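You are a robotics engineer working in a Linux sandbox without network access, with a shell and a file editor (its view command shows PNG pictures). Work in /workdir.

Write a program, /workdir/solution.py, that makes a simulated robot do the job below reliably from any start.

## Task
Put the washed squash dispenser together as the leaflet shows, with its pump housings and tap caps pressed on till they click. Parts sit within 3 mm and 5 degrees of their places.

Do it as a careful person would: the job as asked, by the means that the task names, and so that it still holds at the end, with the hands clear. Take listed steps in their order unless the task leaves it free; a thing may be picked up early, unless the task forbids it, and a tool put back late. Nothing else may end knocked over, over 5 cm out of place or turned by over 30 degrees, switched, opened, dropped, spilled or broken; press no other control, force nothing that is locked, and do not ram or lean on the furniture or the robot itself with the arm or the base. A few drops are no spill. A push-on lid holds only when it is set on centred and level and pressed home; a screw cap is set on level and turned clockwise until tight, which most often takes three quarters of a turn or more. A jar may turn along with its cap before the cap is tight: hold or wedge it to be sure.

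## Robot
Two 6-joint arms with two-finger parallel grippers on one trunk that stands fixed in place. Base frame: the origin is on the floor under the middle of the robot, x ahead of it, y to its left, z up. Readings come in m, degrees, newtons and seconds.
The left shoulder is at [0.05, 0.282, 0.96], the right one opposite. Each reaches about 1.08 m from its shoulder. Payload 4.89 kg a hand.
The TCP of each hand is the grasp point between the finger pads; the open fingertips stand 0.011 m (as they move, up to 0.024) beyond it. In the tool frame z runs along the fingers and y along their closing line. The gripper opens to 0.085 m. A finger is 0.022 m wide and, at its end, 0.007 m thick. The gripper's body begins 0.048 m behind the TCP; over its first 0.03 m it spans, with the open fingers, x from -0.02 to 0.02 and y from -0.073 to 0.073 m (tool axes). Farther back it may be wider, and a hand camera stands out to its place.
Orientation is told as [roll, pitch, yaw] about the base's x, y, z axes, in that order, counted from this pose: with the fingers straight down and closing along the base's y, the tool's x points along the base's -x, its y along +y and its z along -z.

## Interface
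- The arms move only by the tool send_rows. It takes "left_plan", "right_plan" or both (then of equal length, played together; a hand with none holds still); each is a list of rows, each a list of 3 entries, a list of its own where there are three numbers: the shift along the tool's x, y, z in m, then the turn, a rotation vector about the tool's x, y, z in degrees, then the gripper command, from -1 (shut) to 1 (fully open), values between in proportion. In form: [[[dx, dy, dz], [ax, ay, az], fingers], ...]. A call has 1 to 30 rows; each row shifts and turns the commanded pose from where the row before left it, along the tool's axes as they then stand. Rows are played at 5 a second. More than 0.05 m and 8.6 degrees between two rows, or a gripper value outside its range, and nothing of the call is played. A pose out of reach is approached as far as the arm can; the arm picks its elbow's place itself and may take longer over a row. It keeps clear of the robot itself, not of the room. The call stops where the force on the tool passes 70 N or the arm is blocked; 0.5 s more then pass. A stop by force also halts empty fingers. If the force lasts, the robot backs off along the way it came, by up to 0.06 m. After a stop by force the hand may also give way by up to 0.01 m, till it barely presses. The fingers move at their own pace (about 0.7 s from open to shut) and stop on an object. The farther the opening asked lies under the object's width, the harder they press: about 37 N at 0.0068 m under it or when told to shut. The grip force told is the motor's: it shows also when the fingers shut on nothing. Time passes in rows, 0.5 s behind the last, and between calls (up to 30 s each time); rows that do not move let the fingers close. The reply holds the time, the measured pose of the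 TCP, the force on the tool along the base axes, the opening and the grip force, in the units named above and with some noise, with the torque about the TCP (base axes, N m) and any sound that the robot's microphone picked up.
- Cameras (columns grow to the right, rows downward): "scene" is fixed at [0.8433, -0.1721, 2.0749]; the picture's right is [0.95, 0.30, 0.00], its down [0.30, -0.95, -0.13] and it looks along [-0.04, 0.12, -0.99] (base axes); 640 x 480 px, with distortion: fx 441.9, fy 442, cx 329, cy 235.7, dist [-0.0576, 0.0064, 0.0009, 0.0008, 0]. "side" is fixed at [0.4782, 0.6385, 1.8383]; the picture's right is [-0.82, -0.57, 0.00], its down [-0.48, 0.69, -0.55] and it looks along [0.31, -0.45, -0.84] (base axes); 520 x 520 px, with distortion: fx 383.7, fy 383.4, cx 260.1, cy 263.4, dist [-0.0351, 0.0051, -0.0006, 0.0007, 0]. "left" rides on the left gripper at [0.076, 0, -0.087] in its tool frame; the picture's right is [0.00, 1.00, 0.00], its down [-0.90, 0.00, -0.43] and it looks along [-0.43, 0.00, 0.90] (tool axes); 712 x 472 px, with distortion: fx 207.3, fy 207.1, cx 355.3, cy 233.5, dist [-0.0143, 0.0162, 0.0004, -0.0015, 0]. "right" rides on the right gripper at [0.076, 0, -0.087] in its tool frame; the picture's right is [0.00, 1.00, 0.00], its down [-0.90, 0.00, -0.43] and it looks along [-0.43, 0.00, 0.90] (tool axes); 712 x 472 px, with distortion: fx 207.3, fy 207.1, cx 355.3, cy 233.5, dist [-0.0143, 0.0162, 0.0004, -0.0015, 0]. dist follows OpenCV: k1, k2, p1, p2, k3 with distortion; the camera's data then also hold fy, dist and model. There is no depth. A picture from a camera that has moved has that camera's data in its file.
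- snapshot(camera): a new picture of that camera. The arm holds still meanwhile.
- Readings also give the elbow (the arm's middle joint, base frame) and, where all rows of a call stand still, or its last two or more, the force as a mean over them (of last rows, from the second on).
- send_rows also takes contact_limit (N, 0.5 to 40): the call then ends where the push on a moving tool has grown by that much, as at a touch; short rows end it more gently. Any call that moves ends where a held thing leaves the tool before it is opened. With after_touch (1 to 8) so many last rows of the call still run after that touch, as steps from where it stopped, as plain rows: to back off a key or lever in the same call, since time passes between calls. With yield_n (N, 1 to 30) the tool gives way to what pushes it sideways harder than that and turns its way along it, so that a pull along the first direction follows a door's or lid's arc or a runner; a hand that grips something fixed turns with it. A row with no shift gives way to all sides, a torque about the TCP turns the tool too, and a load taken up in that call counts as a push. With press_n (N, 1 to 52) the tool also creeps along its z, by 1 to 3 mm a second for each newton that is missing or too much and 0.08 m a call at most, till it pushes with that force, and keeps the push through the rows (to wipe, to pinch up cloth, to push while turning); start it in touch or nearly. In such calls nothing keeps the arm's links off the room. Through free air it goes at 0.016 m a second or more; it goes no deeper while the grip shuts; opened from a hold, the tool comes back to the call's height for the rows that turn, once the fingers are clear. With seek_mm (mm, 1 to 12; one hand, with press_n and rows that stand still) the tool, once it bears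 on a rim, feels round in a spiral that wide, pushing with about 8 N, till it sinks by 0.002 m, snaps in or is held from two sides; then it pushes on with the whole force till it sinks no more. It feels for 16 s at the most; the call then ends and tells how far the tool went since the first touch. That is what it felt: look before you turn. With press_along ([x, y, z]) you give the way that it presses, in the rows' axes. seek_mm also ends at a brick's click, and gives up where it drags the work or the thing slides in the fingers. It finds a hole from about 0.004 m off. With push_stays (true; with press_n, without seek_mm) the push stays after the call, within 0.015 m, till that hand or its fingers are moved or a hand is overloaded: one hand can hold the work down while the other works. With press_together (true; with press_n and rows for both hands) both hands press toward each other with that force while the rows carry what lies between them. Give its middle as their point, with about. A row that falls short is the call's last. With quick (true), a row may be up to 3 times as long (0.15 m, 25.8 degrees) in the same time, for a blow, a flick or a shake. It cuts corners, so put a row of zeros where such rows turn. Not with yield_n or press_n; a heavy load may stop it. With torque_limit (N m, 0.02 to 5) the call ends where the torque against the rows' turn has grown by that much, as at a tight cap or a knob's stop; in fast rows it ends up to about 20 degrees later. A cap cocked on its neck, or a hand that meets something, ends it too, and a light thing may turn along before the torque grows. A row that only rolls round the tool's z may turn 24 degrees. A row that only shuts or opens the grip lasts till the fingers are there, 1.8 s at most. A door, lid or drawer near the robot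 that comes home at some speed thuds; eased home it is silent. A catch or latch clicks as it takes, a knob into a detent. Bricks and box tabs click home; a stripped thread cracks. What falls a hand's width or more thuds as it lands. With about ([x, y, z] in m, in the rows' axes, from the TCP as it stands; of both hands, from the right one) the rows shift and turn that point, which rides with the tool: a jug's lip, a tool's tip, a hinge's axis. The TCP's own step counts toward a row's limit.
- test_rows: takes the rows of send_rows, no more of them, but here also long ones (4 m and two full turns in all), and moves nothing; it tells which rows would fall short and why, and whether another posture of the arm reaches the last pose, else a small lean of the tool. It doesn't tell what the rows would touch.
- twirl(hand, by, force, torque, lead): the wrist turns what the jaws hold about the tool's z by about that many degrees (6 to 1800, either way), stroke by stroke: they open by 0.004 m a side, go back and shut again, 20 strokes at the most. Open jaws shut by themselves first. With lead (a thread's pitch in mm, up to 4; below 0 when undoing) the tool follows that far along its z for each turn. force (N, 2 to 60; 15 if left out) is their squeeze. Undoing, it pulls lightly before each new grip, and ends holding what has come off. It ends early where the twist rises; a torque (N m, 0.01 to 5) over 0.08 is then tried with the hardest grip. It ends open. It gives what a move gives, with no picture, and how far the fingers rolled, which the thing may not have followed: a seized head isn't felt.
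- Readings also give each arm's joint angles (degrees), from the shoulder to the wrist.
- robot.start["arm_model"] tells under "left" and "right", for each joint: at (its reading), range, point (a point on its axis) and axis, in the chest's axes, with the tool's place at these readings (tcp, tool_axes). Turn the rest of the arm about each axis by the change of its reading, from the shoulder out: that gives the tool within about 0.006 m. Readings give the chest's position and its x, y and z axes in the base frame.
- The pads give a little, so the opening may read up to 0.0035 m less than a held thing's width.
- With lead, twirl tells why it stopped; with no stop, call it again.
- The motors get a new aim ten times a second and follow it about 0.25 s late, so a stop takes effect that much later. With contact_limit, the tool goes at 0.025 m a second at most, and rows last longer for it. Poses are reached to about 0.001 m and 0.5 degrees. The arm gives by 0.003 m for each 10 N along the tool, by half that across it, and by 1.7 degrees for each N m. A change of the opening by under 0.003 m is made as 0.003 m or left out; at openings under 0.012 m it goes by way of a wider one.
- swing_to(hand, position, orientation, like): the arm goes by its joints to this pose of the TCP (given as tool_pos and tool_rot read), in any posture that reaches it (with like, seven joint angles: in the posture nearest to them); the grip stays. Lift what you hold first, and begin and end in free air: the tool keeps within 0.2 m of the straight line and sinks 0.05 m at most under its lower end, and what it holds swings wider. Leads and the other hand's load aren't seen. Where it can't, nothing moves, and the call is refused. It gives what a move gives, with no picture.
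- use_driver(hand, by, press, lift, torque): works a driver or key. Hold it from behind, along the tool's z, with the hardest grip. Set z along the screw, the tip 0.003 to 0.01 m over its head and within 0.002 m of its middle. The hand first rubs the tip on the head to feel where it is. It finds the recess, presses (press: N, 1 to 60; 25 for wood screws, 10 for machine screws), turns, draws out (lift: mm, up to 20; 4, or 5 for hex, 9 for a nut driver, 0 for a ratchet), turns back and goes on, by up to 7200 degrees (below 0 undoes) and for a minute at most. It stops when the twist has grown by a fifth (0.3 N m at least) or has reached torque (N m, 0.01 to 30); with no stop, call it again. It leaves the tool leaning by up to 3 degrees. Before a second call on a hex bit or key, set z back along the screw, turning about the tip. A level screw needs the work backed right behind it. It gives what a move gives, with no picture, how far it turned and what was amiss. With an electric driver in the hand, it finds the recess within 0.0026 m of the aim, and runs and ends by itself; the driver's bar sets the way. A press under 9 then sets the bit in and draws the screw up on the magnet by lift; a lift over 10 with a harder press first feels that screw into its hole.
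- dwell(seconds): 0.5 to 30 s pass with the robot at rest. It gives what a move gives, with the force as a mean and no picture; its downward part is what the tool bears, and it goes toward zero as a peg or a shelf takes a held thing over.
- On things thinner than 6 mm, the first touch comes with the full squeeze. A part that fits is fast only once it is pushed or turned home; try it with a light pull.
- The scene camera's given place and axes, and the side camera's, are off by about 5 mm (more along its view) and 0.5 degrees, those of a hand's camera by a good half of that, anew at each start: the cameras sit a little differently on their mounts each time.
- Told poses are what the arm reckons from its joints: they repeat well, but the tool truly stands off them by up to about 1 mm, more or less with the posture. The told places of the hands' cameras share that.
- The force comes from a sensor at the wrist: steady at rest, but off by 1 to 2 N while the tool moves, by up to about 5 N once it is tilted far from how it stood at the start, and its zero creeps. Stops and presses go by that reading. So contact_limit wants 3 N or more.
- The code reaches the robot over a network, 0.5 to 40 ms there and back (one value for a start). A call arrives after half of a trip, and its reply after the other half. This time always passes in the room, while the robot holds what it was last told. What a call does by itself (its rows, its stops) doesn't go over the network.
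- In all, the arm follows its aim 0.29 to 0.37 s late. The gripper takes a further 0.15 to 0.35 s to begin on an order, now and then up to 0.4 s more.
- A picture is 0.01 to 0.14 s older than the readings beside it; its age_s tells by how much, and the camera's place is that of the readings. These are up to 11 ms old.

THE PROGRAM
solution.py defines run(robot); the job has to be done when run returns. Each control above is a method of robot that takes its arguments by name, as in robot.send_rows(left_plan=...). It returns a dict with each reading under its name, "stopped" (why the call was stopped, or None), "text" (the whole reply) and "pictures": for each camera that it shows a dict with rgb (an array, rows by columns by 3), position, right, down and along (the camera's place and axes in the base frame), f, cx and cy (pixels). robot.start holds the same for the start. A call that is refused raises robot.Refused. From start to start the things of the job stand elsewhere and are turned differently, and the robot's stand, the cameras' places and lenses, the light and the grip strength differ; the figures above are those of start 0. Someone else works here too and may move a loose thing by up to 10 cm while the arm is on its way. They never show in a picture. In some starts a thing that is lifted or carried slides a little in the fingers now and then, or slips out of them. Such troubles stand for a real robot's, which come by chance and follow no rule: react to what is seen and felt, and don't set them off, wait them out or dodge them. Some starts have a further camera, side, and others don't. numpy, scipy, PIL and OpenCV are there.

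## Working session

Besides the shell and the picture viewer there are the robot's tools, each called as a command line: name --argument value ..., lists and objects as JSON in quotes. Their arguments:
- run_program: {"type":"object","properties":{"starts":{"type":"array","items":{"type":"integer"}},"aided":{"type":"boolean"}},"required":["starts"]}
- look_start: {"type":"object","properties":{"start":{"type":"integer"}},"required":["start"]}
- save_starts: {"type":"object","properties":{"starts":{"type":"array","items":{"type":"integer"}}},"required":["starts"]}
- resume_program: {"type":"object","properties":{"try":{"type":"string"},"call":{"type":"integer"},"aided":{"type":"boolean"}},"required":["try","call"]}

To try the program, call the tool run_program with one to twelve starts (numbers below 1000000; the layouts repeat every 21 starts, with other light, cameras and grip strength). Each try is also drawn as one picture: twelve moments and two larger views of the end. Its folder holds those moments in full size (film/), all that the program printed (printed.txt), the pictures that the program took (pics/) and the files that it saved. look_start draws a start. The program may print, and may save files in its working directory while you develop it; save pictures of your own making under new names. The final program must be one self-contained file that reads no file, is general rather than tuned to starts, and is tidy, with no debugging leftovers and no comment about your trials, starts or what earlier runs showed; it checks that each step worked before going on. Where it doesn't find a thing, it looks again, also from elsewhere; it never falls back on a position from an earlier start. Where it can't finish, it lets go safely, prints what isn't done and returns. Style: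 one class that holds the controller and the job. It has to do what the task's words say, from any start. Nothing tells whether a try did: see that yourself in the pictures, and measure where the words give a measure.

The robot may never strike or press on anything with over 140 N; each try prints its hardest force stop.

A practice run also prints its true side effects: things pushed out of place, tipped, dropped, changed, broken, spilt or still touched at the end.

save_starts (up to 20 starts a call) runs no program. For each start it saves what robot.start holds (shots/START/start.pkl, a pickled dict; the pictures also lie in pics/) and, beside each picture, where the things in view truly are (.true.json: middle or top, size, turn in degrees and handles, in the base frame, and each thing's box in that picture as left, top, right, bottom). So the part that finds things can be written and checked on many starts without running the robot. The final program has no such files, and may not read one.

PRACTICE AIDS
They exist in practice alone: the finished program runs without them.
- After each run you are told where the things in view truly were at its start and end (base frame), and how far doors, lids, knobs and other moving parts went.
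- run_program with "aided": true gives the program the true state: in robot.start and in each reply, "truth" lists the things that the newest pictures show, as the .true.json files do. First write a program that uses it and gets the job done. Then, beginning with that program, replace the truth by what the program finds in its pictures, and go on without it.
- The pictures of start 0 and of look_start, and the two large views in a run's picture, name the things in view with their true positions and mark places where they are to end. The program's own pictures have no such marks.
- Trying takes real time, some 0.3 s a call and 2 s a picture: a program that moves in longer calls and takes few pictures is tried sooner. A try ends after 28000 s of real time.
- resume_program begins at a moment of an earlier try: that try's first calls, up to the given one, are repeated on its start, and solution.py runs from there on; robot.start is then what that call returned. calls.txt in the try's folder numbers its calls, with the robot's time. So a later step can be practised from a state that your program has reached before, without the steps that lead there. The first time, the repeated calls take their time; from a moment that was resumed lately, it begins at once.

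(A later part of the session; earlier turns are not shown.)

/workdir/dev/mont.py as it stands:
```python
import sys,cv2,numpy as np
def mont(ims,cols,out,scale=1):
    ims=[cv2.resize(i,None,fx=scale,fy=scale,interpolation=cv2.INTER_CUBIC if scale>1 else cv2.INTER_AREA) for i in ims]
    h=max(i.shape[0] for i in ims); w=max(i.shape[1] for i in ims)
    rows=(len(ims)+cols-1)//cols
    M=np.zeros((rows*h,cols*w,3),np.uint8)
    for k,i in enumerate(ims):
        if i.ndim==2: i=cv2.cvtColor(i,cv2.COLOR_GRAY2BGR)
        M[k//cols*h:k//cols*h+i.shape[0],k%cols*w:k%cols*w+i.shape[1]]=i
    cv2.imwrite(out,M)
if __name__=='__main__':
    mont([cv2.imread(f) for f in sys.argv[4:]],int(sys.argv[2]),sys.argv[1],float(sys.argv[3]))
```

```bash
cd /workdir && sed -n 1,440p src/f_job.py
```

```text
# ---------------------------------------------------------------- the job

WORK_AREA = Record(pose=frame([-0.06, 0, 0]), half=(0.255, 0.67))
SURVEY = [(-0.3, 0.44), (-0.02, 0.4), (-0.1, 0.1), (-0.3, 0.16), (-0.3, -0.16), (-0.1, -0.1), (-0.02, -0.4), (-0.3, -0.44)]
SURVEY_SHIFTS = [(0, 0), (-0.05, -0.09), (0.04, 0.08)]
LEAST_SCORES = (0.25, 0.2, 0.12)
LEAST_CLOSE_SCORES = (0.4, 0.3, 0.22)
PLAIN_FIND = 0.6
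CLOSE_UPS = [(-0.04, 0.05), (-0.1, 0), (-0.04, -0.05)]
SPARE_PLACES = [upright([x, y, 0]) for x in (-0.22, -0.15, -0.08, -0.01, 0.06) for y in np.arange(-0.56, 0.57, 0.07)]
SPARE_TURNS = np.array([upright(yaw=yaw) for yaw in range(0, 360, 30)])
DETOUR = 4.0
CELL = 0.04
TABLE_FRONT = -0.33
TOUCH = 4
TRIES, MISHAPS = 16, 6
# A sample of how far a seat may lie from where it was seen: along x, along y and, at the part's end, by a turn.
LIKELY_ERRORS = np.random.default_rng(0).normal(size=(2000, 3)) * np.resize([0.7, 0.7, 0.7, 1.5], 2000)[:, None] * MM


class Assembler:
    """Controls the two arms, one at a time, and does the job."""

    def __init__(self, robot):
        self.robot = robot
        self.reply = robot.start
        self.mounts = {hand: camera_mount(robot.start["pictures"][hand]) for hand in SIDE}
        self.hand = "left"
        self.aim = self.tool()
        self.fingers = OPEN
        self.base = None
        self.parts = []
        self.load = None
        self.handled = None
        self.clicked = False
        self.surveys = 0
        self.grasp_tried = frame()
        self.grasps_failed = []
        self.doubted = []
        self.vacated = []

    # ------------------------------------------------------------ readings

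    def tool(self, hand=None):
        hand = hand or self.hand
        return frame(self.reply[hand + "_tool_pos"], turn("xyz", self.reply[hand + "_tool_rot"]) @ FINGERS_DOWN)

    def gap(self, hand=None):
        return self.reply[(hand or self.hand) + "_finger_gap"]

    def force(self):
        return np.array(self.reply[self.hand + "_wrist_force"])

    def load_pose(self):
        return self.tool() @ self.load.held

    def tool_for(self, poses):
        """Where the tool is when the load is at these poses."""
        return poses @ inverse(self.load.held)

    def height_over(self, pose):
        """How far the load, or else the empty hand, is over the pose."""
        return ((self.load_pose() if self.load else self.tool()) - pose)[2, 3]

    def look(self, camera=None):
        """A new view, by default from the working hand, without what the gripper hides."""
        camera = camera or self.hand
        picture = self.robot.snapshot(camera=camera)["pictures"][camera]
        if camera not in SIDE:
            return make_view(picture, frame(picture["position"], np.transpose([picture[key] for key in ("right", "down", "along")])))
        view = make_view(picture, self.tool(camera) @ self.mounts[camera])
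        for block in hand_blocks(self.gap(camera)):
            cover(view, apply(self.tool(camera), block), 1)
        return view

    # ------------------------------------------------------------ moving

    def play(self, poses, **options):
        """Send tool poses as rows. False where a touch ended them."""
        while poses:
            rows = []
            for pose in poses[:30]:
                step = inverse(self.aim) @ pose
                rows.append([step[:3, 3].tolist(), spin_of(step[:3, :3]).tolist(), 2 * self.fingers / OPEN - 1])
                self.aim = pose
            self.reply = self.robot.send_rows(**{self.hand + "_plan": rows}, **options)
            self.clicked |= "snap" in self.reply["text"]
            stop, played = self.reply["stopped"], len(rows)
            if stop:
                self.aim = self.tool()
                played = apart(np.array(poses[:30]), self.aim).argmin()
            if self.load and self.gap() < self.load.grasp.width - min(0.005, self.load.grasp.width / 2):
                lost, pose, self.load = self.load.part, self.load_pose(), None
                lost.pose = lost.pose if lost.seat else pose
                raise RuntimeError(f"the {lost.kind.name} {'slipped out of' if stop else 'is not between'} the fingers")
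            if stop and "left the tool" not in stop:
                if "contact_limit" not in options:
                    raise RuntimeError(f"the arm was stopped: {stop}")
                return False
            poses = poses[played:]
        return True

    def move(self, pose, step=0.03, still=0, **options):
        """Go on a straight line."""
        start = self.aim
        shift, twist = pose[:3, 3] - start[:3, 3], spin_of(pose[:3, :3] @ start[:3, :3].T)
        count = int(max(np.linalg.norm(shift) / step, np.linalg.norm(twist) / 8)) + 1
        line = [frame(start[:3, 3] + shift * part, spin(twist * part) @ start[:3, :3]) for part in np.arange(1, count + 1) / count]
        return self.play(line + [pose] * still, **options)

    def rise(self, height, step=0.015):
        """Go straight up, or as far up as the arm reaches."""
        self.aim = self.tool()
        line = shifted(np.array([self.aim] * 8), np.linspace(0, height, 8)[:, None] * UP)
        spans = np.hypot(*posture_for(self.hand, line)[:, 1:3].T)
        self.move(line[spans <= max(STRETCH - 0.002, spans[0])][-1], step, still=2)

    def lower(self, depth, limit=TOUCH, step=0.002):
        """Go straight down till something is touched. True where nothing was."""
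        return self.move(shifted(self.aim, -depth * UP), step, contact_limit=limit)

    def swing(self, pose):
        """Go by the joints on a route that is clear of everything known; by touch at the end where that is tight."""
        path = self.route(posture_for(self.hand, self.tool()), posture_for(self.hand, pose))
        tight = self.clearances(self.hand, path[-1:], self.fingers or self.gap()).min() < 0.004
        poses, self.aim = [*arm_at(self.hand, path)[0], pose, pose], self.tool()
        self.play(poses[:-5] if tight else poses)
        if tight and not self.play(poses[-5:], contact_limit=12):
            raise RuntimeError("something is in the arm's way")

    def hover(self, pose, tries=4):
        """Come down to the pose from a little above till the hand stands exactly there."""
        for done in range(tries):
            self.play([shifted(pose, 0.005 * UP), pose, pose, pose])
            tool, gain = self.tool(), 1 / (done + 1)
            miss = pose[:3, 3] - tool[:3, 3]
            self.aim = frame(pose[:3, 3] - gain * miss, spin(gain * spin_of(tool[:3, :3] @ pose[:3, :3].T)) @ pose[:3, :3])
            if np.hypot(*miss[:2]) < 0.3 * MM:
                break
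        self.aim = frame(tool[:3, 3], self.aim[:3, :3])

    def press(self, free, force, done, way=-UP):
        """Push harder step by step, and only along the way, till it is done or the force is reached.

        free: the force on the hand when it touches nothing."""
        for _ in range(60):
            push = self.force() - free
            if done() or push[2] > force or np.linalg.norm(push) > 62:
                break
            step = (way * (push[2] + 3) + push) * [0.22, 0.22, 0.6]
            self.move(shifted(self.aim, np.clip(step, -2.5, 2.5) * MM), still=2)
        return done()

    def ease_off(self, lift=0.0):
        """End a push."""
        self.move(frame(self.tool()[:3, 3] + lift * UP, self.aim[:3, :3]), still=1)

    def grip(self, gap):
        self.fingers = min(gap, OPEN)
        self.play([self.aim])

    def park(self):
        self.swing(frame([0.42, 0.3 * SIDE[self.hand], 1.02], FINGERS_DOWN))

    def use(self, hand):
        """Rest the working arm where it is the other's turn."""
        if hand != self.hand:
            self.park()
            self.hand = hand
            self.aim = self.tool()
            self.fingers = min(self.gap(), OPEN)

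    # ------------------------------------------------------------ keeping clear

    def clearances(self, hand, postures, gap, target=None):
        """For each posture how far arm, hand and load stay from each solid. The fingers may touch the target."""
        poses, corners = arm_at(hand, postures)
        fingers = finger_balls(gap)
        balls = np.vstack([fingers, body_balls(gap)])
        if self.load:
            balls = np.vstack([balls, np.pad(apply(self.load.held, self.load.part.kind.skin), ((0, 0), (0, 1)))])
        forearm = np.linspace(corners[:, 0], corners[:, 1], 7, axis=1)
        wrist = np.linspace(corners[:, 1], corners[:, 2], 3, axis=1)
        centres = np.concatenate([apply(poses, balls[:, :3]), forearm, wrist, corners[:, 3:]], 1)
        radii = np.pad(balls[:, 3], (0, 11), constant_values=0.062)
        things = [(np.eye(4), [TRUNK, RESTING_ARM[hand]], 0, 0)]
        if self.base:
            things.append((self.table(), ROOM + BASE.solids, 0, 0))
        things += [(part.pose, part.kind.solids, len(fingers) * (part is target), 0.003 * (not part.seat and part is not target))
                   for part in self.parts if not (self.load and part is self.load.part)]
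        room = []
        for pose, solids, first, doubt in things:
            local = apply(inverse(pose), centres[:, first:])
            room += [(distance(solid, local) - radii[first:]).min(1) - doubt for solid in solids]
        return np.stack(room, 1)

    def costs(self, hand, poses, gap, height=0.0, target=None):
        """How awkward each tool pose is when it is reached from that height; endless where it can't be."""
        flat = poses.reshape(-1, 4, 4)
        postures = posture_for(hand, flat)
        cost = strain(postures) + strain(posture_for(hand, shifted(flat, height * UP))) / 2
        reached = np.isfinite(cost)
        if reached.any():
            room = self.clearances(hand, postures[reached], gap, target)
            cost[reached] += np.where(room.min(1) < MM, np.inf, 2 * (np.clip(1 - room / 0.02, 0, 1) ** 2).sum(1))
        return cost.reshape(poses.shape[:-2])

    def effort(self, hand, poses):
        """A small cost for the way that the arm has to go to these poses."""
        change = np.abs(posture_for(hand, poses) - posture_for(hand, self.tool(hand)))
        return 0.2 * (hand != self.hand) + np.sqrt(change @ [0.001, 0.1, 0.1, 0.001, 0.001, 0.001])

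    def leeway(self):
        """The room to keep on the way; a load may slide and tip in the fingers, and the more so the larger it is."""
        return 0.012 + 0.1 * self.load.part.kind.size if self.load else 0.03

    def route(self, start, end):
        """The postures from start to end that arch no higher than it takes to keep clear."""
        gap = max(self.fingers, self.gap())
        at_ends = self.clearances(self.hand, np.array([start, end]), gap).min(0)
        for margin, vias in product((self.leeway(), 0.012, 0.005, 0), routes(start, end)):
            path = through(self.hand, [start, *vias, end], 0.025 if self.load else 0.04)
            between = np.vstack([path, (path[1:] + path[:-1]) / 2])
            if (self.clearances(self.hand, between, gap) > np.minimum(margin, at_ends - 0.004)).all():
                return path
        raise RuntimeError("there is no clear way for the arm")

    def harm(self, tools):
        """How bad it would be if the load fell from the hand at these poses: the worse, the higher it is
        and the nearer to other things or to the table's edge."""
        points = apply(tools @ self.load.held, self.load.part.kind.skin)
        drop, landing = points[..., 2].min(1) - TABLE, points * [1, 1, 0] + (TABLE + 0.008) * UP
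        to_edge = apply(inverse(self.table()), landing)[..., 0].min(1) - TABLE_FRONT
        harm = (1 + (drop / 0.07) ** 2) * (1 + 4 * np.exp(-to_edge / 0.07))
        for other in [self.base, *self.parts]:
            if other is not self.load.part and not other.seat:
                local = apply(inverse(other.pose), landing)
                room = np.min([distance(solid, local).min(1) for solid in other.kind.solids], 0)
                harm += (1 + 35 * other.kind.skin[:, 2].max()) * np.clip(1 - room / (0.02 + drop / 4), 0, 1)
        return harm

    def low_route(self, start, end):
        """Tool poses that take the load from start to end without tipping it about, low and over the bare table
        as far as that goes; none where there is no such way. The nodes count cells from the start and steps of the turn."""
        def tools(nodes):
            poses, share = shifted(np.array([start] * len(nodes)), CELL * nodes[:, :3] @ axes.T), nodes[:, 3:] / steps
            poses[:, :3, :3] = turn("z", yaw * share) @ start[:3, :3] @ spin(tip * share)
            return poses

        def hindrance(nodes, margin):
            postures = posture_for(self.hand, tools(nodes))
            cost = strain(postures, 0.5)
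            reached = np.isfinite(cost)
            room = self.clearances(self.hand, postures[reached], self.load.grasp.width) - np.minimum(0, at_ends - 0.004 - margin)
            cost[reached] += np.where(room.min(1) < margin, np.inf, 3 * np.clip(1 - room / 0.04, 0, 1).max(1) ** 2)
            return cost

        axes, (yaw, tip) = self.table()[:3, :3], swivel(self.hand, start, end)
        angle = abs(yaw) + np.linalg.norm(tip)
        steps = max(1, round(angle / 30))
        goal = (end - start)[:3, 3] @ axes / CELL
        first, last = np.floor(np.minimum(goal, 0) - [0, 3, 0]), np.ceil(np.maximum(goal, [0, 0, 3]) + [1, 3, 1])
        first[0] = min(first[0], round((TABLE_FRONT + 0.06 - (inverse(self.table()) @ start)[0, 3]) / CELL))
        first[2] = min(0, np.ceil(goal[2]))
        lattice = product(*map(np.arange, first, last + 1), range(steps + 1))
        nodes = np.array([(0, 0, 0, 0), (*goal, steps), *filter(any, lattice)], float)
        at_ends = self.clearances(self.hand, posture_for(self.hand, tools(nodes[:2])), self.load.grasp.width).min(0)
        cost = np.r_[0, 0, hindrance(nodes[2:], self.leeway() + 0.002)]
        nodes = nodes[np.isfinite(cost)]
        cost = cost[np.isfinite(cost)] + self.harm(tools(nodes))
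        rolls, per_row = posture_for(self.hand, tools(nodes))[:, 5], np.array([CELL / 0.025] * 3 + [angle / steps / 8])
        pairs = cKDTree(nodes).query_pairs(1.8, output_type="ndarray")
        weights = cost[pairs].sum(1) * (np.linalg.norm(np.diff(nodes[pairs], axis=1)[:, 0] * per_row, axis=1) + 0.01)
        weights[np.ptp(rolls[pairs], axis=1) > 90] = np.inf
        while chain := cheapest_chain(pairs, weights, len(nodes)):
            legs = list(zip(chain, chain[1:]))
            blocked = [leg for leg in legs if np.isinf(hindrance(np.linspace(*nodes[list(leg)], 7)[1:-1], self.leeway() - 0.001)).any()]
            if not blocked:
                rows = np.r_[0, np.cumsum(np.linalg.norm(np.diff(nodes[chain], axis=0) * per_row, axis=1))]
                along = np.linspace(0, rows[-1], int(rows[-1]) + 2)[1:]
                return list(tools(np.transpose([np.interp(along, rows, column) for column in nodes[chain].T])))
            for leg in blocked:
                weights[(pairs == sorted(leg)).all(1)] = np.inf
        return []

    def vantage(self, pose, back=0.0, aside=0.0):
        """A clear pose near this one to look from: moved back from where the fingers point, aside and, if need be, up."""
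        ahead = pose[:3, 2] * [1, 1, 0]
        shift = aside * pose[:3, 1] - back * ahead / (np.linalg.norm(ahead) + 1e-9)
        shifts = [share * shift + height * UP for share in (1, 0.6, 0.3, 0) for height in (0, 0.02, 0.045)]
        poses = shifted(np.array([pose] * len(shifts)), np.array(shifts))
        postures = posture_for(self.hand, poses)
        good = np.isfinite(strain(postures, 0.2)) & (self.clearances(self.hand, postures, max(self.fingers, self.gap())).min(1) > 0.008)
        return poses[good.argmax()] if good.any() else pose

    # ------------------------------------------------------------ finding things

    def table(self):
        """The base's frame at the table's own height."""
        return shifted(self.base.pose, (TABLE - self.base.pose[2, 3]) * UP)

    def work_area(self):
        return Record(pose=self.table() @ WORK_AREA.pose, half=WORK_AREA.half)

    def find_base(self):
        """Find the base in the scene camera's picture, else in those of the resting hands."""
        area = Record(pose=frame([0.85, 0, TABLE]), half=(0.45, 0.9))
        for cameras in (["scene"], SIDE):
            views = [self.look(camera) for camera in cameras]
            for view in views:
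                tell_colours(view, area)
            found = find(BASE, views, area)[0]
            if found.score > 0.25:
                self.base = Record(kind=BASE, pose=found.pose, seat=None)
                return
        raise RuntimeError("the dispenser's base is not to be seen")

    def view_over(self, place, lowest):
        """A picture of the table from above a place in the base's frame; None where no hand gets there."""
        point = apply(self.base.pose, [*place, lowest])
        choices = list(product((0, 0.07, 0.14), range(0, 360, 15), (26, 40)))
        poses = np.array([frame(point + height * UP, leaning(heading, lean)) for height, heading, lean in choices])
        liking = np.array([5 * height - np.cos(np.radians(heading - yaw_of(self.base.pose))) for height, heading, _ in choices])
        costs = {hand: self.costs(hand, shifted(poses, -0.03 * UP), OPEN, 0.03) + liking + self.effort(hand, poses) for hand in SIDE}
        hand = min(SIDE, key=lambda hand: costs[hand].min())
        if np.isinf(costs[hand].min()):
            return None
        self.use(hand)
        self.fingers = OPEN
        self.swing(poses[costs[hand].argmin()])
        return self.look()

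    def views_over(self, places, lowest):
        return [view for place in places if (view := self.view_over(place, lowest))]

    def survey(self):
        """Look the table over and note where the base and the loose parts are; again from elsewhere while one is missing.

        The part last handled may rest in any way, and at last any other may have fallen over."""
        def as_before(part):
            return any(other.kind is part.kind and apart(other.pose, part.pose) < 0.006 for other in before)

        lost, views = self.handled, []
        before = [part for part in self.parts if part is not lost]
        sure = [part for part in self.parts if part.seat or part is not lost and not stands(part)]
        for tiles, (least, least_close) in enumerate(zip(LEAST_SCORES, LEAST_CLOSE_SCORES), 1):
            self.parts = sure.copy()
            shift = SURVEY_SHIFTS[self.surveys % len(SURVEY_SHIFTS)]
            self.surveys += 1
            views += self.views_over(np.add(SURVEY[::SIDE[self.hand]], shift), 0.28)
            self.measure_base(views)
            self.take_stock(views, 0.1 if lost else least, SEARCH_ORDER if least == LEAST_SCORES[-1] else [lost and lost.kind])
            for part in self.parts[len(sure):] if lost else ():
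                if part.kind.edges and not as_before(part) and self.examine(part, least_close):
                    sure.append(part)
            if lost and self.missing(lost.kind) and (found := self.seek(lost, views, tiles)).score > least_close:
                sure.append(Record(kind=lost.kind, pose=found.pose, seat=None))
                self.parts.append(sure[-1])
            if not any(self.missing(sort) for sort in SEARCH_ORDER):
                return

    def strays(self, part, views, tiles=0):
        """The likely poses of a part near its last known place, in whatever way it rests there.
        A place counts for less where it has been tried in vain."""
        others = [other for other in self.parts if other is not part]
        views = without([other for other in others if not other.seat or other.kind is part.kind], views)
        things = [other for other in others if part.kind is LID or BOWL.name not in (other.kind.name, other.kind.parent)]
        finds = [squared(part.kind, views, found) for found in find_stray(part.kind, views, [self.base, *things], part.pose, tiles)[:4]]
        for found in finds:
            tries = sum(np.linalg.norm(apply(found.pose, part.kind.middle) - place) < 0.012 for place in self.doubted)
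            found.score *= max(0.45, 0.7**tries)
        return best_of(part.kind, finds)[:3]

    def close_look(self, part, pose):
        """The best find of a loose part near a pose, as seen from three sides; seen anew where it lies off to one side."""
        others, kept = [other for other in [self.base, *self.parts] if other is not part], part.pose
        for _ in range(2):
            part.pose, middle = pose, apply(pose, part.kind.middle)
            height = heights(others, middle[None])[0] + part.kind.skin[:, 2].max() + 0.085
            found = self.strays(part, self.views_over(apply(inverse(self.table()), middle)[:2] + CLOSE_UPS, height))[0]
            if found.score < 0.1 or np.hypot(*(apply(found.pose, part.kind.middle) - middle)[:2]) < 0.025:
                break
            pose = found.pose
        part.pose = kept
        return found

    def examine(self, part, least=LEAST_CLOSE_SCORES[-1]):
        """Note from close by how a loose part rests. Where it isn't there, it is struck off."""
        found = self.close_look(part, part.pose)
        if found.score > least:
            part.pose = found.pose
        else:
            self.parts = [other for other in self.parts if other is not part]
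        return found.score > least

    def seek(self, lost, views, tiles):
        """The best find at the place where a part was lost or, unless that is plain, among what looks like it round there."""
        best = self.close_look(lost, lost.pose)
        for guess in self.strays(lost, views, tiles) if best.score < PLAIN_FIND else ():
            if best.score < PLAIN_FIND:
                best = max(best, self.close_look(lost, guess.pose), key=lambda found: found.score)
        return best

    def missing(self, sort):
        return (LEAFLET_ORDER.count(sort) or 1) - sum(part.kind is sort for part in self.parts)

    def measure_base(self, views):
        guesses = [shifted(self.base.pose, [x, y, 0]) for x, y in ((0, 0), *product((-0.012, 0.012), repeat=2))]
        fits = [fit(self.guide(BASE), views, guess, [20, 20, 0.1, 0.01, 0.01, 4], (14, 9, 6, 4, 2.5, 1.5)) for guess in guesses]
        change = max(fits, key=lambda found: found.score).pose @ inverse(self.base.pose)
        for part in [self.base, *self.parts]:
            part.pose = change @ part.pose

    def take_stock(self, views, least, upset):
        """Note the loose parts that score at least so much, the plainest first; each hides its place from further searches."""
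        views = without([], views)
        for view in views:
            tell_colours(view, self.work_area())
        hide([self.base, Record(kind=LEAFLET, pose=self.base.pose), *self.parts], views)
        for bar in sorted({0.4, 0.25, least}, reverse=True):
            for sort in filter(self.missing, SEARCH_ORDER):
                for found in find(sort, views, self.work_area(), self.missing(sort), any(sort is other for other in upset)):
                    if found.score > bar:
                        self.parts.append(Record(kind=sort, pose=found.pose, seat=None))
                        hide(self.parts[-1:], views)

    # ------------------------------------------------------------ planning

    @contextmanager
    def leaving_out(self, *parts):
        """Reckon for a while as if these parts were gone."""
        everything, self.parts = self.parts, [each for each in self.parts if all(each is not part for part in parts)]
        try:
            yield
        finally:
            self.parts = everything

    def free_seats(self, sort):
```

```bash
cd /workdir && sed -n 440,870p src/f_job.py
```

```text
    def free_seats(self, sort):
        parents = [part for part in [self.base, *self.parts] if part.kind.name == sort.parent and (part is self.base or part.seat)]
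        taken = [part.seat for part in self.parts if part.kind is sort and part.seat]
        return [Record(parent=parent, place=place) for parent, place in product(parents, sort.seats)
                if not any(seat.parent is parent and seat.place is place for seat in taken)]

    def free_spots(self, part, rest=frame()):
        """Poses on the table for setting a part down meanwhile, and whether there is room at each."""
        spots = np.array(SPARE_PLACES + self.vacated)[:, None] @ SPARE_TURNS @ rest
        points = apply(spots, part.kind.skin)
        room = (points[..., 0] > TABLE_FRONT + 0.025) & (np.abs(points[..., 1]) < 0.65)
        for other in [self.base, *self.parts]:
            local = apply(inverse(other.pose) @ self.table(), points)
            for solid in other.kind.solids if other is not part else ():
                room &= distance(solid, local) > 0.02
        return self.table() @ spots, room.all(-1)

    def grasp_costs(self, grasps, poses, height=0.06, target=None, lift=0.0):
        """Costs and wrist rolls by hand, grasp and pose of the part. lift: how far over the poses it may be let go."""
        tools = shifted(poses, lift * UP) @ np.array([grasp.tool for grasp in grasps])[:, None]
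        openings = np.array([grasp.opening for grasp in grasps])
        costs = np.zeros((2, *tools.shape[:2]))
        for (index, hand), opening in product(enumerate(SIDE), set(openings)):
            costs[index, openings == opening] = self.costs(hand, tools[openings == opening], opening, height, target)
        costs += np.array([grasp.cost for grasp in grasps])[:, None]
        rolls = np.array([posture_for(hand, tools)[..., 5] for hand in SIDE])
        return Record(grasps=grasps, poses=poses, tools=tools, costs=costs, rolls=rolls)

    def ways_to_take(self, part):
        shape, pose = stance_at(part.kind, part.pose)
        starts = self.grasp_costs(shape.grasps, pose @ shape.turns, 0.05, part)
        starts.costs += [self.effort(hand, starts.tools) + shape.turn_costs for hand in SIDE]
        for failed in self.grasps_failed:
            starts.costs += (apart(starts.tools, failed) < 0.02) & (angle_between(starts.tools, failed) < 15)
        return starts

    @staticmethod
    def cheapest(part, starts, ends, extra, seat=None):
        """The cheapest way to take a part from one of its starting poses to one of the ends."""
        roll = np.abs(starts.rolls[..., None] - ends.rolls[:, :, None])
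        total = starts.costs[..., None] + (ends.costs + extra)[:, :, None] + 0.003 * roll
        total[roll > (190 if part.kind.heavy else 360)] = np.inf
        if np.isinf(total.min(initial=np.inf)):
            return Record(cost=np.inf)
        hand, grasp, start, end = np.unravel_index(total.argmin(), total.shape)
        return Record(cost=total.min(), part=part, hand=list(SIDE)[hand], grasp=starts.grasps[grasp],
                      start=starts.poses[start], end=ends.poses[end], seat=seat)

    def by_way_of_the_table(self, part, starts, seats):
        """The first leg for a part that has to be stood on the table and gripped anew to get to a seat."""
        spots, free = self.free_spots(part)
        ends = self.grasp_costs(part.kind.grasps, spots[free])
        alike = min(len(part.kind.turns), spots.shape[1])
        last_leg = np.min([seat.costs.min(-1, keepdims=True) for seat in seats], 0)
        for _ in range(2):
            onward = np.full(free.shape, np.inf)
            onward[free] = (ends.costs + last_leg).min((0, 1)) + DETOUR
            onward = np.tile(onward.reshape(len(spots), alike, -1).min(1), alike)[free]
            last_leg = np.minimum(last_leg, (ends.costs + onward).min(-1, keepdims=True, initial=np.inf))
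        onward += 4 * apart(spots[free], part.pose) ** 2
        return self.cheapest(part, starts, ends, onward) if stands(part) else self.stand_up(part, starts, spots[free], onward)

    def stand_up(self, part, starts, spots, onward):
        """The first leg for a stray part: to stand it on one of the spots, or else to take it halfway there."""
        way = self.cheapest(part, starts, self.grasp_costs(starts.grasps, spots, lift=0.0035), onward)
        if way.cost > 4 * DETOUR and part.kind.holds:
            tilt, height = part.kind.halfway
            halfway = tipped(part.kind, tilt)
            laid, free = self.free_spots(part, shifted(halfway.rest, height * MM * UP))
            last_leg = (self.grasp_costs(halfway.grasps, spots, lift=0.0035).costs + onward).min(-1, keepdims=True, initial=np.inf)
            onward = (self.grasp_costs(halfway.grasps, laid[free]).costs + last_leg).min((0, 1)) + 2 * DETOUR
            ways = [way, self.cheapest(part, starts, self.grasp_costs(starts.grasps, laid[free]), onward)]
            way = min(ways, key=lambda way: way.cost)
        return way

    def make_room(self, part):
        """The plan for taking away the loose neighbour that stands most in the way to a part."""
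        def grasps_without(*others):
            with self.leaving_out(*others):
                return np.isfinite(self.ways_to_take(part).costs).sum()

        near = [other for other in self.parts if other is not part and other.kind.grasps and stands(other) and apart(other.pose, part.pose) < 0.25]
        near.sort(key=lambda other: apart(other.pose, part.pose) - grasps_without(other))
        for other in near if grasps_without(*near) > grasps_without() else ():
            spots, free = self.free_spots(other)
            ends = self.grasp_costs(other.kind.grasps, spots[free], 0.06, other)
            way = self.cheapest(other, self.ways_to_take(other), ends, 200 * np.clip(0.35 - apart(ends.poses, part.pose), 0, 1))
            if np.isfinite(way.cost):
                return way
        return Record(cost=np.inf)

    def plan(self, sort):
        """Which part to take next, with which hand and grasp, and where to. One that has fallen comes first."""
        if self.missing(sort):
            raise RuntimeError(f"the {sort.name} is not to be seen")
        seats, loose = self.free_seats(sort), [part for part in self.parts if part.kind is sort and not part.seat]
        fallen = [part for part in loose if not stands(part)]
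        loose = [(part, self.ways_to_take(part)) for part in fallen or loose]
        with self.leaving_out(*fallen):
            ends = [self.grasp_costs(sort.grasps, seat.parent.pose @ seat.place @ sort.turns, sort.above, lift=0.004) for seat in seats]
        ways = [self.cheapest(part, start, end, 4 * apart(part.pose, end.poses[0]) ** 2, seat)
                for part, start in loose if stands(part) for seat, end in zip(seats, ends)]
        for part, start in loose if all(way.cost > 3 * DETOUR for way in ways) else ():
            with self.leaving_out(part):
                ways.append(self.by_way_of_the_table(part, start, ends))
        if all(np.isinf(way.cost) for way in ways):
            ways += [self.make_room(part) for part, _ in loose]
        best = min(ways, key=lambda way: way.cost)
        if np.isinf(best.cost):
            self.handled = loose[0][0]
            raise RuntimeError(f"no hand gets the {sort.name} to its place")
        return best

    # ------------------------------------------------------------ taking a part

    def approach(self, sort):
        """Go over the next part and see that it is where it was. Gives the plan for it."""
        seen = None
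        for looks_left in range(4, -1, -1):
            way = self.plan(sort)
            self.handled, self.grasp_tried = way.part, way.start @ way.grasp.tool
            if not looks_left or way.part is seen and (way.hand == self.hand or not stands(seen)):
                return way
            seen = way.part
            if not (self.look_before(way) if stands(seen) else self.examine(seen)):
                raise RuntimeError(f"the {seen.kind.name} isn't where it was")

    def look_before(self, way):
        """Measure a standing part from over the place where it is to be gripped. False where it isn't there."""
        part = way.part
        self.use(way.hand)
        self.fingers = way.grasp.opening
        self.swing(self.vantage(shifted(self.grasp_tried, 0.055 * UP), back=0.035))
        found = fit_resting(part.kind, [self.look()], part.pose, 3, reaches=(8, 5, 3, 2, 1.5))
        there = found.score >= 0.55 and apart(found.pose, part.pose) <= 0.01
        part.pose = found.pose if there else part.pose
        return there

    def take(self, way):
        """Grip the part and carry it to over where it is to go."""
        tool, sort, standing = way.start @ way.grasp.tool, way.part.kind, stands(way.part)
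        self.use(way.hand)
        if self.fingers != way.grasp.opening:
            self.grip(way.grasp.opening)
        self.swing(shifted(tool, 0.04 * UP))
        self.aim = self.tool()
        if not self.move(tool, 0.005, contact_limit=TOUCH + 1) and apart(self.tool(), tool) > 0.003:
            raise RuntimeError(f"something is in the way to the {sort.name}")
        held = inverse(self.tool()) @ way.start
        held[1, 3] -= (held @ way.grasp.pivot)[1, 3]
        self.load = Record(part=way.part, grasp=way.grasp, held=held, origin=way.start)
        route = self.low_route(shifted(self.tool(), 0.05 * UP), self.tool_for(shifted(way.end, sort.above * UP)))
        self.grip(0)
        if abs(self.gap() - way.grasp.width) > (0.0025 if standing else 0.004):
            self.load = None
            raise RuntimeError(f"the fingers missed the {sort.name}")
        if standing:
            self.vacated.append(inverse(self.table()) @ upright([*way.start[:2, 3], TABLE], yaw_of(way.start)))
        self.rise(0.05)
        self.measure_load(self.look())
        self.play(route)

    def measure_load(self, view):
        """Note how the part sits between the fingers. Where it doesn't show there, see whether it has slid and tipped."""
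        def fitted(slide=0, tip=0):
            guess = shifted(self.load_pose(), -slide * MM * UP) @ pivot @ frame(rotation=turn("y", tip)) @ inverse(pivot)
            return fit(sort.held_edges, [view], guess, spread, pivot=pivot)

        sort, pivot = self.load.part.kind, self.load.grasp.pivot
        spread = [2, 2 if sort is SEAL else 0.15, 0.5, 0.5, 1, 1 if sort.period else 0.01]
        found = fitted()
        if found.score < 0.7 and sort.plain:
            slid = max((fitted(*change) for change in product((2, 4, 6, 8, 10), (0, -5, 5))), key=lambda found: found.score)
            found = slid if slid.score > found.score + 0.25 else found
        if found.score > 0.7:
            self.load.held = inverse(self.tool()) @ found.pose

    def let_go(self):
        """Ease off, open the fingers a little and draw the hand up."""
        grasp, self.load = self.load.grasp, None
        self.ease_off()
        self.grip(grasp.width + 0.009)
        self.rise(0.055)

    def set_down(self, pose):
        part = self.load.part
        self.swing(self.tool_for(shifted(pose, 0.03 * UP)))
        self.aim = self.tool()
        self.lower(0.04 if tilt_of(pose) < 1 else 0.03, step=0.003)
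        if self.height_over(pose) > 0.009:
            raise RuntimeError(f"the {part.kind.name} can't be set down there")
        part.pose = pose
        self.let_go()

    def put_aside(self):
        """Set the load down where there is room, or else where it came from."""
        spots, free = self.free_spots(self.load.part)
        poses = np.concatenate([[self.load.origin], spots[free]])
        tools = self.tool_for(shifted(poses, 0.004 * UP))
        costs = self.costs(self.hand, tools, self.load.grasp.opening, 0.05) + self.effort(self.hand, tools)
        costs[0] = 3 * DETOUR
        self.play(self.low_route(self.tool(), shifted(tools[costs.argmin()], 0.04 * UP)))
        self.set_down(poses[costs.argmin()])

    # ------------------------------------------------------------ fitting a part

    def guide(self, sort):
        """The edges that show where a part of this sort belongs."""
        housings = [round(part.seat.place[1, 3] / MM) for part in self.parts if part.kind is HOUSING and part.seat]
        return sort.guide or (lambda eye: base_edges(eye, housings))

    def line_up(self, seat, place):
        """Carry the part over its seat and measure both there. Gives the part's pose when it is seated."""
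        sort, views = self.load.part.kind, []
        for aside in (sort.aside, -sort.aside):
            self.swing(self.vantage(self.tool_for(shifted(seat.parent.pose @ place, sort.above * UP)), 0.045, aside))
            views.append(self.look())
            self.measure_load(views[-1])
            if sort is not BOWL:
                hide([Record(kind=sort, pose=self.load_pose())], views[-1:])
        turn_spread = 1 if sort.guide in (None, rim_edges) else 0.01
        found = fit(self.guide(sort), views, seat.parent.pose, [2, 2, 0.7, 0.01, 0.01, turn_spread], (6, 4, 2.5, 1.5))
        if found.score > 0.3:
            seat.parent.pose = found.pose
        self.swing(self.tool_for(shifted(seat.parent.pose @ place, sort.above * UP)))
        return seat.parent.pose @ place

    def feel_in(self, goal, hops=12):
        """Lower the part; where it lands on the rim, lift it and try where the opening is likeliest.
        Gives the force on the free hand once the part has gone in, else None."""
        def goes_in(shifts):
            return np.exp(-0.5 * (np.linalg.norm(shifts[..., None, :] - errors, axis=-1) / sort.play) ** 4)

        sort = self.load.part.kind
        errors = LIKELY_ERRORS * [1, 1, sort.period == 180]
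        belief, shift, height = np.ones(len(errors)), np.zeros(3), sort.rim + 0.009
        self.aim = self.tool()
        if not self.move(self.tool_for(shifted(goal, (height + 0.005) * UP)), 0.005, contact_limit=TOUCH):
            return None
        for hop in range(hops):
            self.hover(self.tool_for(goal @ upright([*shift[:2], height], np.degrees(shift[2] / sort.size))), 2 if hop else 4)
            free = self.force()
            self.lower(height + 0.003)
            if self.press(free, sort.probe, lambda: self.clicked or self.height_over(goal) < max(sort.rim / 2, sort.rim - 0.0027)):
                return free
            landed = inverse(goal) @ self.load_pose()
            if landed[2, 3] > sort.rim + 0.002:
                self.load.held = inverse(self.tool()) @ shifted(self.load_pose(), (sort.rim - landed[2, 3]) * UP)
            belief *= (1 - 0.7 * goes_in(shift)) * (1 - 0.7 * goes_in(np.r_[landed[:2, 3], shift[2]]))
            shift, height = errors[(goes_in(errors[:500]) @ belief).argmax()], sort.rim + 0.003
            self.ease_off(0.004)
            if sort.plain:
                self.measure_load(self.look())
        return None

    def press_home(self, goal, free):
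        """Push the held part down till it is there or has clicked. True where it is home."""
        sort, back = self.load.part.kind, self.base.pose[:3, 0]
        depth = -4.5 * MM if sort.clicks else 1.2 * MM
        self.press(free, sort.force, lambda: self.height_over(goal) < depth or sort.clicks and self.clicked, sort.slant * back - UP)
        return self.clicked if sort.clicks else self.height_over(goal) < (6.5 if sort.rim > 0.012 and not sort.plain else 2.5) * MM

    @staticmethod
    def assign(way, goal):
        """From now on the way's part counts as being on its seat, though not as home."""
        part = way.part
        part.pose, part.seat = shifted(goal, -part.kind.sink * UP), way.seat
        part.seen_from, part.felt_home, part.tight = shifted(goal, 0.055 * UP) @ way.grasp.tool, False, False

    def fit_in(self, way):
        """Put the load on its seat. From when it hangs over the seat, that is where it is looked for if it slips."""
        part, seat, sort = way.part, way.seat, way.part.kind
        place = upright(seat.place[:3, 3], yaw_of(inverse(seat.parent.pose) @ way.end))
        self.clicked = False
        for _ in range(2):
            goal = self.line_up(seat, place)
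            self.assign(way, goal)
            free = self.feel_in(goal)
            if free is not None:
                part.felt_home = self.press_home(goal, free) and not sort.sink
                if part.felt_home or sort.shoulders:
                    part.tight = not part.felt_home or not sort.clicks and (self.force() - free)[2] > 8
                    return self.let_go()
            self.ease_off()
            self.rise(sort.above - self.height_over(goal))
            part.seat = None
        raise RuntimeError(f"the {sort.name} doesn't go in")

    def push_down(self, part):
        """With a fingertip on either side of its middle, push a part that fits tightly down to its seat."""
        sort = part.kind
        gap, top = np.array(sort.shoulders) * MM
        choices = list(product(range(0, 360, 10), LEANS))
        poses = np.array([pinch(apply(part.pose, top * UP), heading, lean, gap) for heading, lean in choices])
        costs = self.costs(self.hand, poses, gap + 0.009, 0.05, part) + self.effort(self.hand, poses)
        if np.isinf(costs.min()):
            raise RuntimeError(f"the fingers don't get to the {sort.name}")
        goal = poses[(costs + [LEANS[lean] for _, lean in choices]).argmin()]
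        ahead = goal[:3, 2] * [1, 1, 0] / np.hypot(*goal[:2, 2])
        self.fingers = gap
        self.swing(shifted(goal, 0.045 * UP))
        for shift in (0.004, 0.009, -0.003):
            self.fingers = gap
            self.hover(shifted(goal, 0.031 * UP + shift * ahead), 2)
            free = self.force()
            self.lower(0.036, 6)
            self.press(free, 46, lambda: self.clicked if sort.clicks else
                       self.height_over(goal) < 0.5 * MM and (self.force() - free)[2] > 28)
            part.felt_home = self.clicked if sort.clicks else self.height_over(goal) < 1.5 * MM
            self.ease_off()
            self.grip(gap + 0.004)
            self.rise(0.034 - self.height_over(goal))
            if part.felt_home:
                break

    def sits(self, part):
        """Look from two sides whether the part is on its seat, and neither higher nor beside it."""
        def amiss(found):
            x, y, z = (found.pose - part.pose)[:3, 3]
            return z > 0.0045 or sort.plain and np.hypot(x, y) > 0.0038

        sort, views = part.kind, []
        for aside in (0.035, -0.035):
            self.swing(self.vantage(part.seen_from, 0.035, aside))
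            views.append(self.look())
        spread = [2, 2, 3, 1.5, 1.5, 1 if sort.period else 0.01]
        shifts = [(0, 0, z) for z in (0, 7, 14)] + [(x, 0, 2) for x in (-6.5, 6.5) if sort.plain]
        best = max((fit(sort.seated_edges, views, part.pose @ frame(np.multiply(shift, MM)), spread) for shift in shifts),
                   key=lambda found: found.score - 0.12 * amiss(found))
        return best.score > 0.3 and not amiss(best)

    def settle(self, part):
        """See that a part on its seat is home, and push it there where it isn't. False where it has come off."""
        for push in (part.tight, True):
            if push and part.kind.shoulders:
                self.push_down(part)
            if self.sits(part) and (part.felt_home or not part.kind.clicks):
                return True
        seat, part.seat = part.seat, None
        self.survey()
        rest = [other for other in self.parts if other.kind is not part.kind or np.linalg.norm(middle_of(other) - middle_of(part)) > 0.004]
        if part.felt_home and (self.missing(part.kind) or len(rest) < len(self.parts)):
            print(f"the {part.kind.name} was felt to go home and lies nowhere else")
            part.seat, self.parts = seat, [*rest, part]
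        return part.seat is not None

    # ------------------------------------------------------------ the whole job

    def recover(self):
        """After a mishap: get the hand empty and clear."""
        self.ease_off()
        if self.load:
            self.load.part.seat = None
            self.rise(0.03)
            self.put_aside()
        else:
            self.grip(max(self.fingers, self.gap() + 0.01))
            self.rise(0.08)

    def catch(self, way):
        """Where a part that can be pushed down has fallen on to the seat that it was going to, leave it there."""
        for part in self.parts if way.seat and way.part.kind.shoulders else ():
            centred = np.hypot(*(middle_of(part) - way.end[:3, 3])[:2]) < 0.005
            if part.kind is way.part.kind and not part.seat and centred and tilt_of(stance_at(part.kind, part.pose)[1]) < 25:
                way.part, self.clicked = part, False
                self.assign(way, way.end)
                part.tight = True

    def install(self, sort):
        """Bring one part of this sort to its seat, over again after each mishap."""
        in_order, way, mishaps = not self.missing(sort), None, 0
        for _ in range(TRIES):
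            try:
                if not in_order:
                    self.recover()
                    self.survey()
                    in_order = True
                    if way:
                        self.catch(way)
                if not (way and way.part.seat):
                    way = self.approach(sort)
                    self.take(way)
                    if not way.seat:
                        self.set_down(way.end)
                        in_order = self.examine(way.part)
                        continue
                    self.fit_in(way)
                self.use(way.hand)
                if self.settle(way.part):
                    return
            except RuntimeError as mishap:
                mishaps += 1
                if mishaps > MISHAPS:
                    raise
                print(f"trying again: {mishap}")
                self.grasps_failed.append(self.grasp_tried)
                if self.handled and not self.load and not stands(self.handled):
                    self.doubted.append(middle_of(self.handled))
                in_order = False
        raise RuntimeError(f"the {sort.name} couldn't be fitted")

    def left_to_do(self):
        return LEAFLET_ORDER[sum(part.seat is not None for part in self.parts):]

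    def assemble(self):
        for sort in self.left_to_do():
            self.install(sort)

    def run(self):
        try:
            self.use("right")
            self.park()
            self.find_base()
            self.survey()
            self.assemble()
        except (RuntimeError, self.robot.Refused) as trouble:
            print(f"stopped: {trouble}; not done: {', '.join(sort.name for sort in self.left_to_do())}")
            with suppress(RuntimeError, self.robot.Refused):
                self.recover()
        with suppress(RuntimeError, self.robot.Refused):
            if self.load:
                self.lower(0.3, step=0.005)
                self.let_go()
            self.park()


def run(robot):
    Assembler(robot).run()
```

```bash
cd /workdir && cat dev/off.py dev/ed.py dev/smoke.py dev/resume.py; ls runs/035_start79 runs/035_start79/pics; cat runs/035_start79/notes.txt | head -20
```

```text
import sys,pickle,glob,time
sys.path.insert(0,'/workdir/dev')
import sol
from sol import *
from mont import mont
np.set_printoptions(precision=1,suppress=True,linewidth=200)
def load(run): return pickle.load(open((glob.glob(f"/workdir/runs/{run}/log.pkl") or glob.glob(f"/workdir/runs/{run}*/log.pkl"))[0],"rb"))
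def view(k,mask=True):
    p=dict(k['pic']); p['rgb']=cv2.imdecode(p['rgb'],1)
    v=make_view(p,k['tool']@k['mount'])
    if mask:
        for b in hand_blocks(k['gap']): cover(v,apply(k['tool'],b),1)
    return v
def show(pose): return f"{pose[:3,3]/MM} {Rotation.from_matrix(pose[:3,:3]).as_euler('xyz',degrees=True)}"
def blank(base):
    j=Assembler.__new__(Assembler); j.base=Record(kind=BASE,pose=base.copy(),seat=None); j.parts=[]; j.load=None; j.surveys=0; j.hand='left'; j.grasps_failed=[]; j.doubted=[]; j.vacated=[]
    return j
def draw(v,edges,pose,s=3,box=None,gamma=0.7):
    pts=[project(v,apply(pose,e[0]*MM)) for e in edges(apply(inverse(pose),v.pose[:3,3])/MM) if len(e[0])]
    P=np.vstack(pts)
    x0,y0=np.maximum(P.min(0)-15,0).astype(int); x1,y1=np.minimum(P.max(0)+15,v.rgb.shape[1::-1]).astype(int)
    if box: x0,y0,x1,y1=box
    im=cv2.resize(v.rgb[y0:y1,x0:x1,::-1],None,fx=s,fy=s,interpolation=cv2.INTER_CUBIC)
    im=(255*(im/255.)**gamma).astype(np.uint8)
    fr=sample(v.free,P,cv2.INTER_NEAREST)
    for p,f in zip(P,fr): cv2.circle(im,(int((p[0]-x0+.5)*s),int((p[1]-y0+.5)*s)),1,(0,255,0) if f else (255,0,255),-1)
    return im
def surveys(pattern):
    for d in sorted(glob.glob(f'/workdir/runs/{pattern}/log.pkl')):
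        log=pickle.load(open(d,'rb')); group=[]
        for i,k in enumerate(log+[dict(tag='')]):
            if 'survey' in k['tag'] and len(group)<8: group.append(i)
            elif group:
                yield d.split('/')[-2],log,group; group=[i] if 'survey' in k['tag'] else []
KINDS={s.name:s for s in SEARCH_ORDER}
def logs(pattern):
    for d in sorted(glob.glob(f'/workdir/runs/{pattern}/log.pkl')): yield d.split('/')[-2],pickle.load(open(d,'rb'))
def sit_views(pattern):
    for run,log in logs(pattern):
        last=None
        for i,k in enumerate(log):
            if k['load']: last=k
            if 'sits' in k['tag'] and i+1<len(log) and 'sits' in log[i+1]['tag'] and not k.get('done'):
                log[i+1]['done']=1; name=last['load'][0]; mid=(k['tool'][:3,3]+log[i+1]['tool'][:3,3])/2
                pose=min([p for n,p,s in k['parts'] if s and n==name],key=lambda p:np.hypot(*(p-last['tool']@last['load'][1])[:2,3]))
                t=[t for t in k['truth'] or [] if t['name']==name]
                t=min(t,key=lambda t:np.hypot(*(t['centre'][:2]-pose[:2,3]))) if t else None
                if t and np.hypot(*(t['centre'][:2]-pose[:2,3]))>0.06: t=None
                yield run,i,KINDS[name],pose,[view(k),view(log[i+1])],t
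def sheet(ims,n,size=300):
    out=[]
    for im in ims:
        s=size/max(im.shape[:2]); im=cv2.resize(im,None,fx=s,fy=s,interpolation=cv2.INTER_AREA); c=np.zeros((size,size,3),np.uint8); c[:im.shape[0],:im.shape[1]]=im[:size,:size]; out.append(c)
    out+=[out[0]*0]*(-len(out)%n)
    cv2.imwrite('/tmp/m.png',np.vstack([np.hstack(out[i:i+n]) for i in range(0,len(out),n)]))
def hand_views(pattern):
    """run, index, kind, grasp, view, pose as gripped (first estimate), truth, number of the look since the grip"""
    for run,log in logs(pattern):
        n=0
        for i,k in enumerate(log):
            if not k['load']: continue
            name,held=k['load']; sort=KINDS[name]
            if 'take' in k['tag'].split('/'): n,held0=0,held
            else: n+=1
            g=min(sort.grasps,key=lambda g:apart(g.tool,inverse(held0))+angle_between(g.tool,inverse(held0))/1000)
            pose=k['tool']@held0; mid=apply(pose,[-0.045*(sort is BOWL),0,0])
            t=[t for t in k['truth'] or [] if t['name']==name and np.linalg.norm(np.array(t['centre'])-mid)<0.08]
            yield run,i,sort,g,view(k),pose,(t[0] if t else None),n
def job_at(log,i):
    """an Assembler with the state logged at look i (no robot)"""
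    k=log[i]; j=blank(k['base']); j.hand=k['hand']; j.base.seat=None; j.clicked=False; j.surveys=1
    j.parts=[Record(kind=KINDS[n],pose=p,seat=None) for n,p,s in k['parts']]
    for sort in dict.fromkeys(id(s) for s in LEAFLET_ORDER):
        for part,(_,_,seated) in zip(j.parts,k['parts']):
            if seated and id(part.kind)==sort: part.seat=min(j.free_seats(part.kind),key=lambda seat:apart(seat.parent.pose@seat.place,part.pose))
    j.reply={}
    for h in SIDE:
        tool=k['tool'] if h==j.hand else frame([0.42,0.3*SIDE[h],1.02],FINGERS_DOWN)
        j.reply.update({h+'_tool_pos':tool[:3,3],h+'_tool_rot':Rotation.from_matrix(tool[:3,:3]@FINGERS_DOWN).as_euler('xyz',degrees=True),h+'_finger_gap':k['gap']})
    j.fingers=k['gap']; j.aim=k['tool']
    if k['load']:
        sort=KINDS[k['load'][0]]; held=k['load'][1]
        g=min(sort.grasps,key=lambda g:apart(g.tool,inverse(held))+angle_between(g.tool,inverse(held))/1000)
        j.load=Record(part=[p for p in j.parts if p.kind is sort and not p.seat][0],grasp=g,held=held); j.fingers=0
    return j
def sub(p,*pairs):
    s=open(p).read()
    for a,b in zip(pairs[::2],pairs[1::2]):
        assert s.count(a)==1,(p,s.count(a),a)
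        s=s.replace(a,b)
    open(p,'w').write(s)
def between(p,a,b,new):
    s=open(p).read(); i=s.index(a); j=s.index(b,i) if b else len(s)
    open(p,'w').write(s[:i]+new+s[j:])
"""offline check: base in the scene pictures, first surveys of a batch, a plan for every kind"""
import sys; sys.path.insert(0,'/workdir/dev')
from off import *
out=[]
for f in sorted(glob.glob('/workdir/shots/*/start.pkl'))[::3]:
    start=pickle.load(open(f,'rb'))
    j=Assembler(Record(start=start,snapshot=lambda camera:start)); j.find_base(); out.append(np.r_[j.base.pose[:2,3]/MM,yaw_of(j.base.pose)].round())
print(np.array(out).tolist())
for run in sys.argv[1:]:
    log=load(run); j=job_at(log,0); j.parts=[]; j.handled=None; ks=[k for k in log[:8]]
    j.views_over=lambda *a:[view(k) for k in ks]
    j.survey(); T=[t for k in ks for t in k['truth']]
    print(run,len(j.parts),j.surveys-1,max(min(np.hypot(*(t['centre'][:2]-apply(p.pose,[-0.045*(p.kind is BOWL),0,0])[:2])) for t in T if t['name']==p.kind.name) for p in j.parts if any(t['name']==p.kind.name for t in T) and p.kind.name not in('pump housing','tap cap'))/MM, [round(j.plan(s).cost,1) for s in (PAN,SEAL,BOWL)])
"""resume.py RUN LOOK [codefile]: builds solution.py that starts with the state logged at that look; prints the call to resume at."""
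import sys,pickle,base64,subprocess,glob,os
run,i=sys.argv[1],int(sys.argv[2])
d=[p for p in glob.glob(f'/workdir/runs/{run}*') if os.path.basename(p)==run] or glob.glob(f'/workdir/runs/{run}*')
log=pickle.load(open(d[0]+'/log.pkl','rb')); k=log[i]
state=dict(mounts={**k.get('mounts',{}),**{e['hand']:e['mount'] for e in log}},hand=k['hand'],base=k['base'],parts=k['parts'],load=k['load'],call=k['call']-1)
subprocess.run('/workdir/build.sh',check=True)
code=open(sys.argv[3]).read() if len(sys.argv)>3 else ''
open('/workdir/solution.py','a').write(f"\nimport base64\nSTATE = pickle.loads(base64.b64decode({base64.b64encode(pickle.dumps(state))!r}))\n"+code)
print(os.path.basename(d[0]),'call',k['call']-1,k['tag'],k['load'] and k['load'][0])
runs/035_start79:
calls.txt
film
film.png
log.pkl
notes.txt
pics
printed.txt
solution.py

runs/035_start79/pics:
000_left.json
000_left.png
000_right.json
000_right.png
000_scene.json
000_scene.png
000_side.json
000_side.png
004_scene.json
004_scene.png
005_left.json
005_left.png
007_right.json
007_right.png
   fit camera_mount 0.94/184 d [0.7 3.1 2.2] [-0.1 -0.2 0.1]
   fit camera_mount 0.88/172 d [ 1.7 -0.1 2. ] [ 0. -0.1 0.1]
   find base 0.18@934,-169,26
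   find base 0.03@506,-46,144
PRINT stopped: the dispenser's base is not to be seen; not done: drip pan, drip grid, bowl seal, bowl seal, pump bush, pump bush, impeller, impeller, pump housing, pump housing, spray tube, spray tube, dispenser bowl, dispenser bowl, tap piston, tap piston, tap cap, tap cap, bowl lid, bowl lid
```

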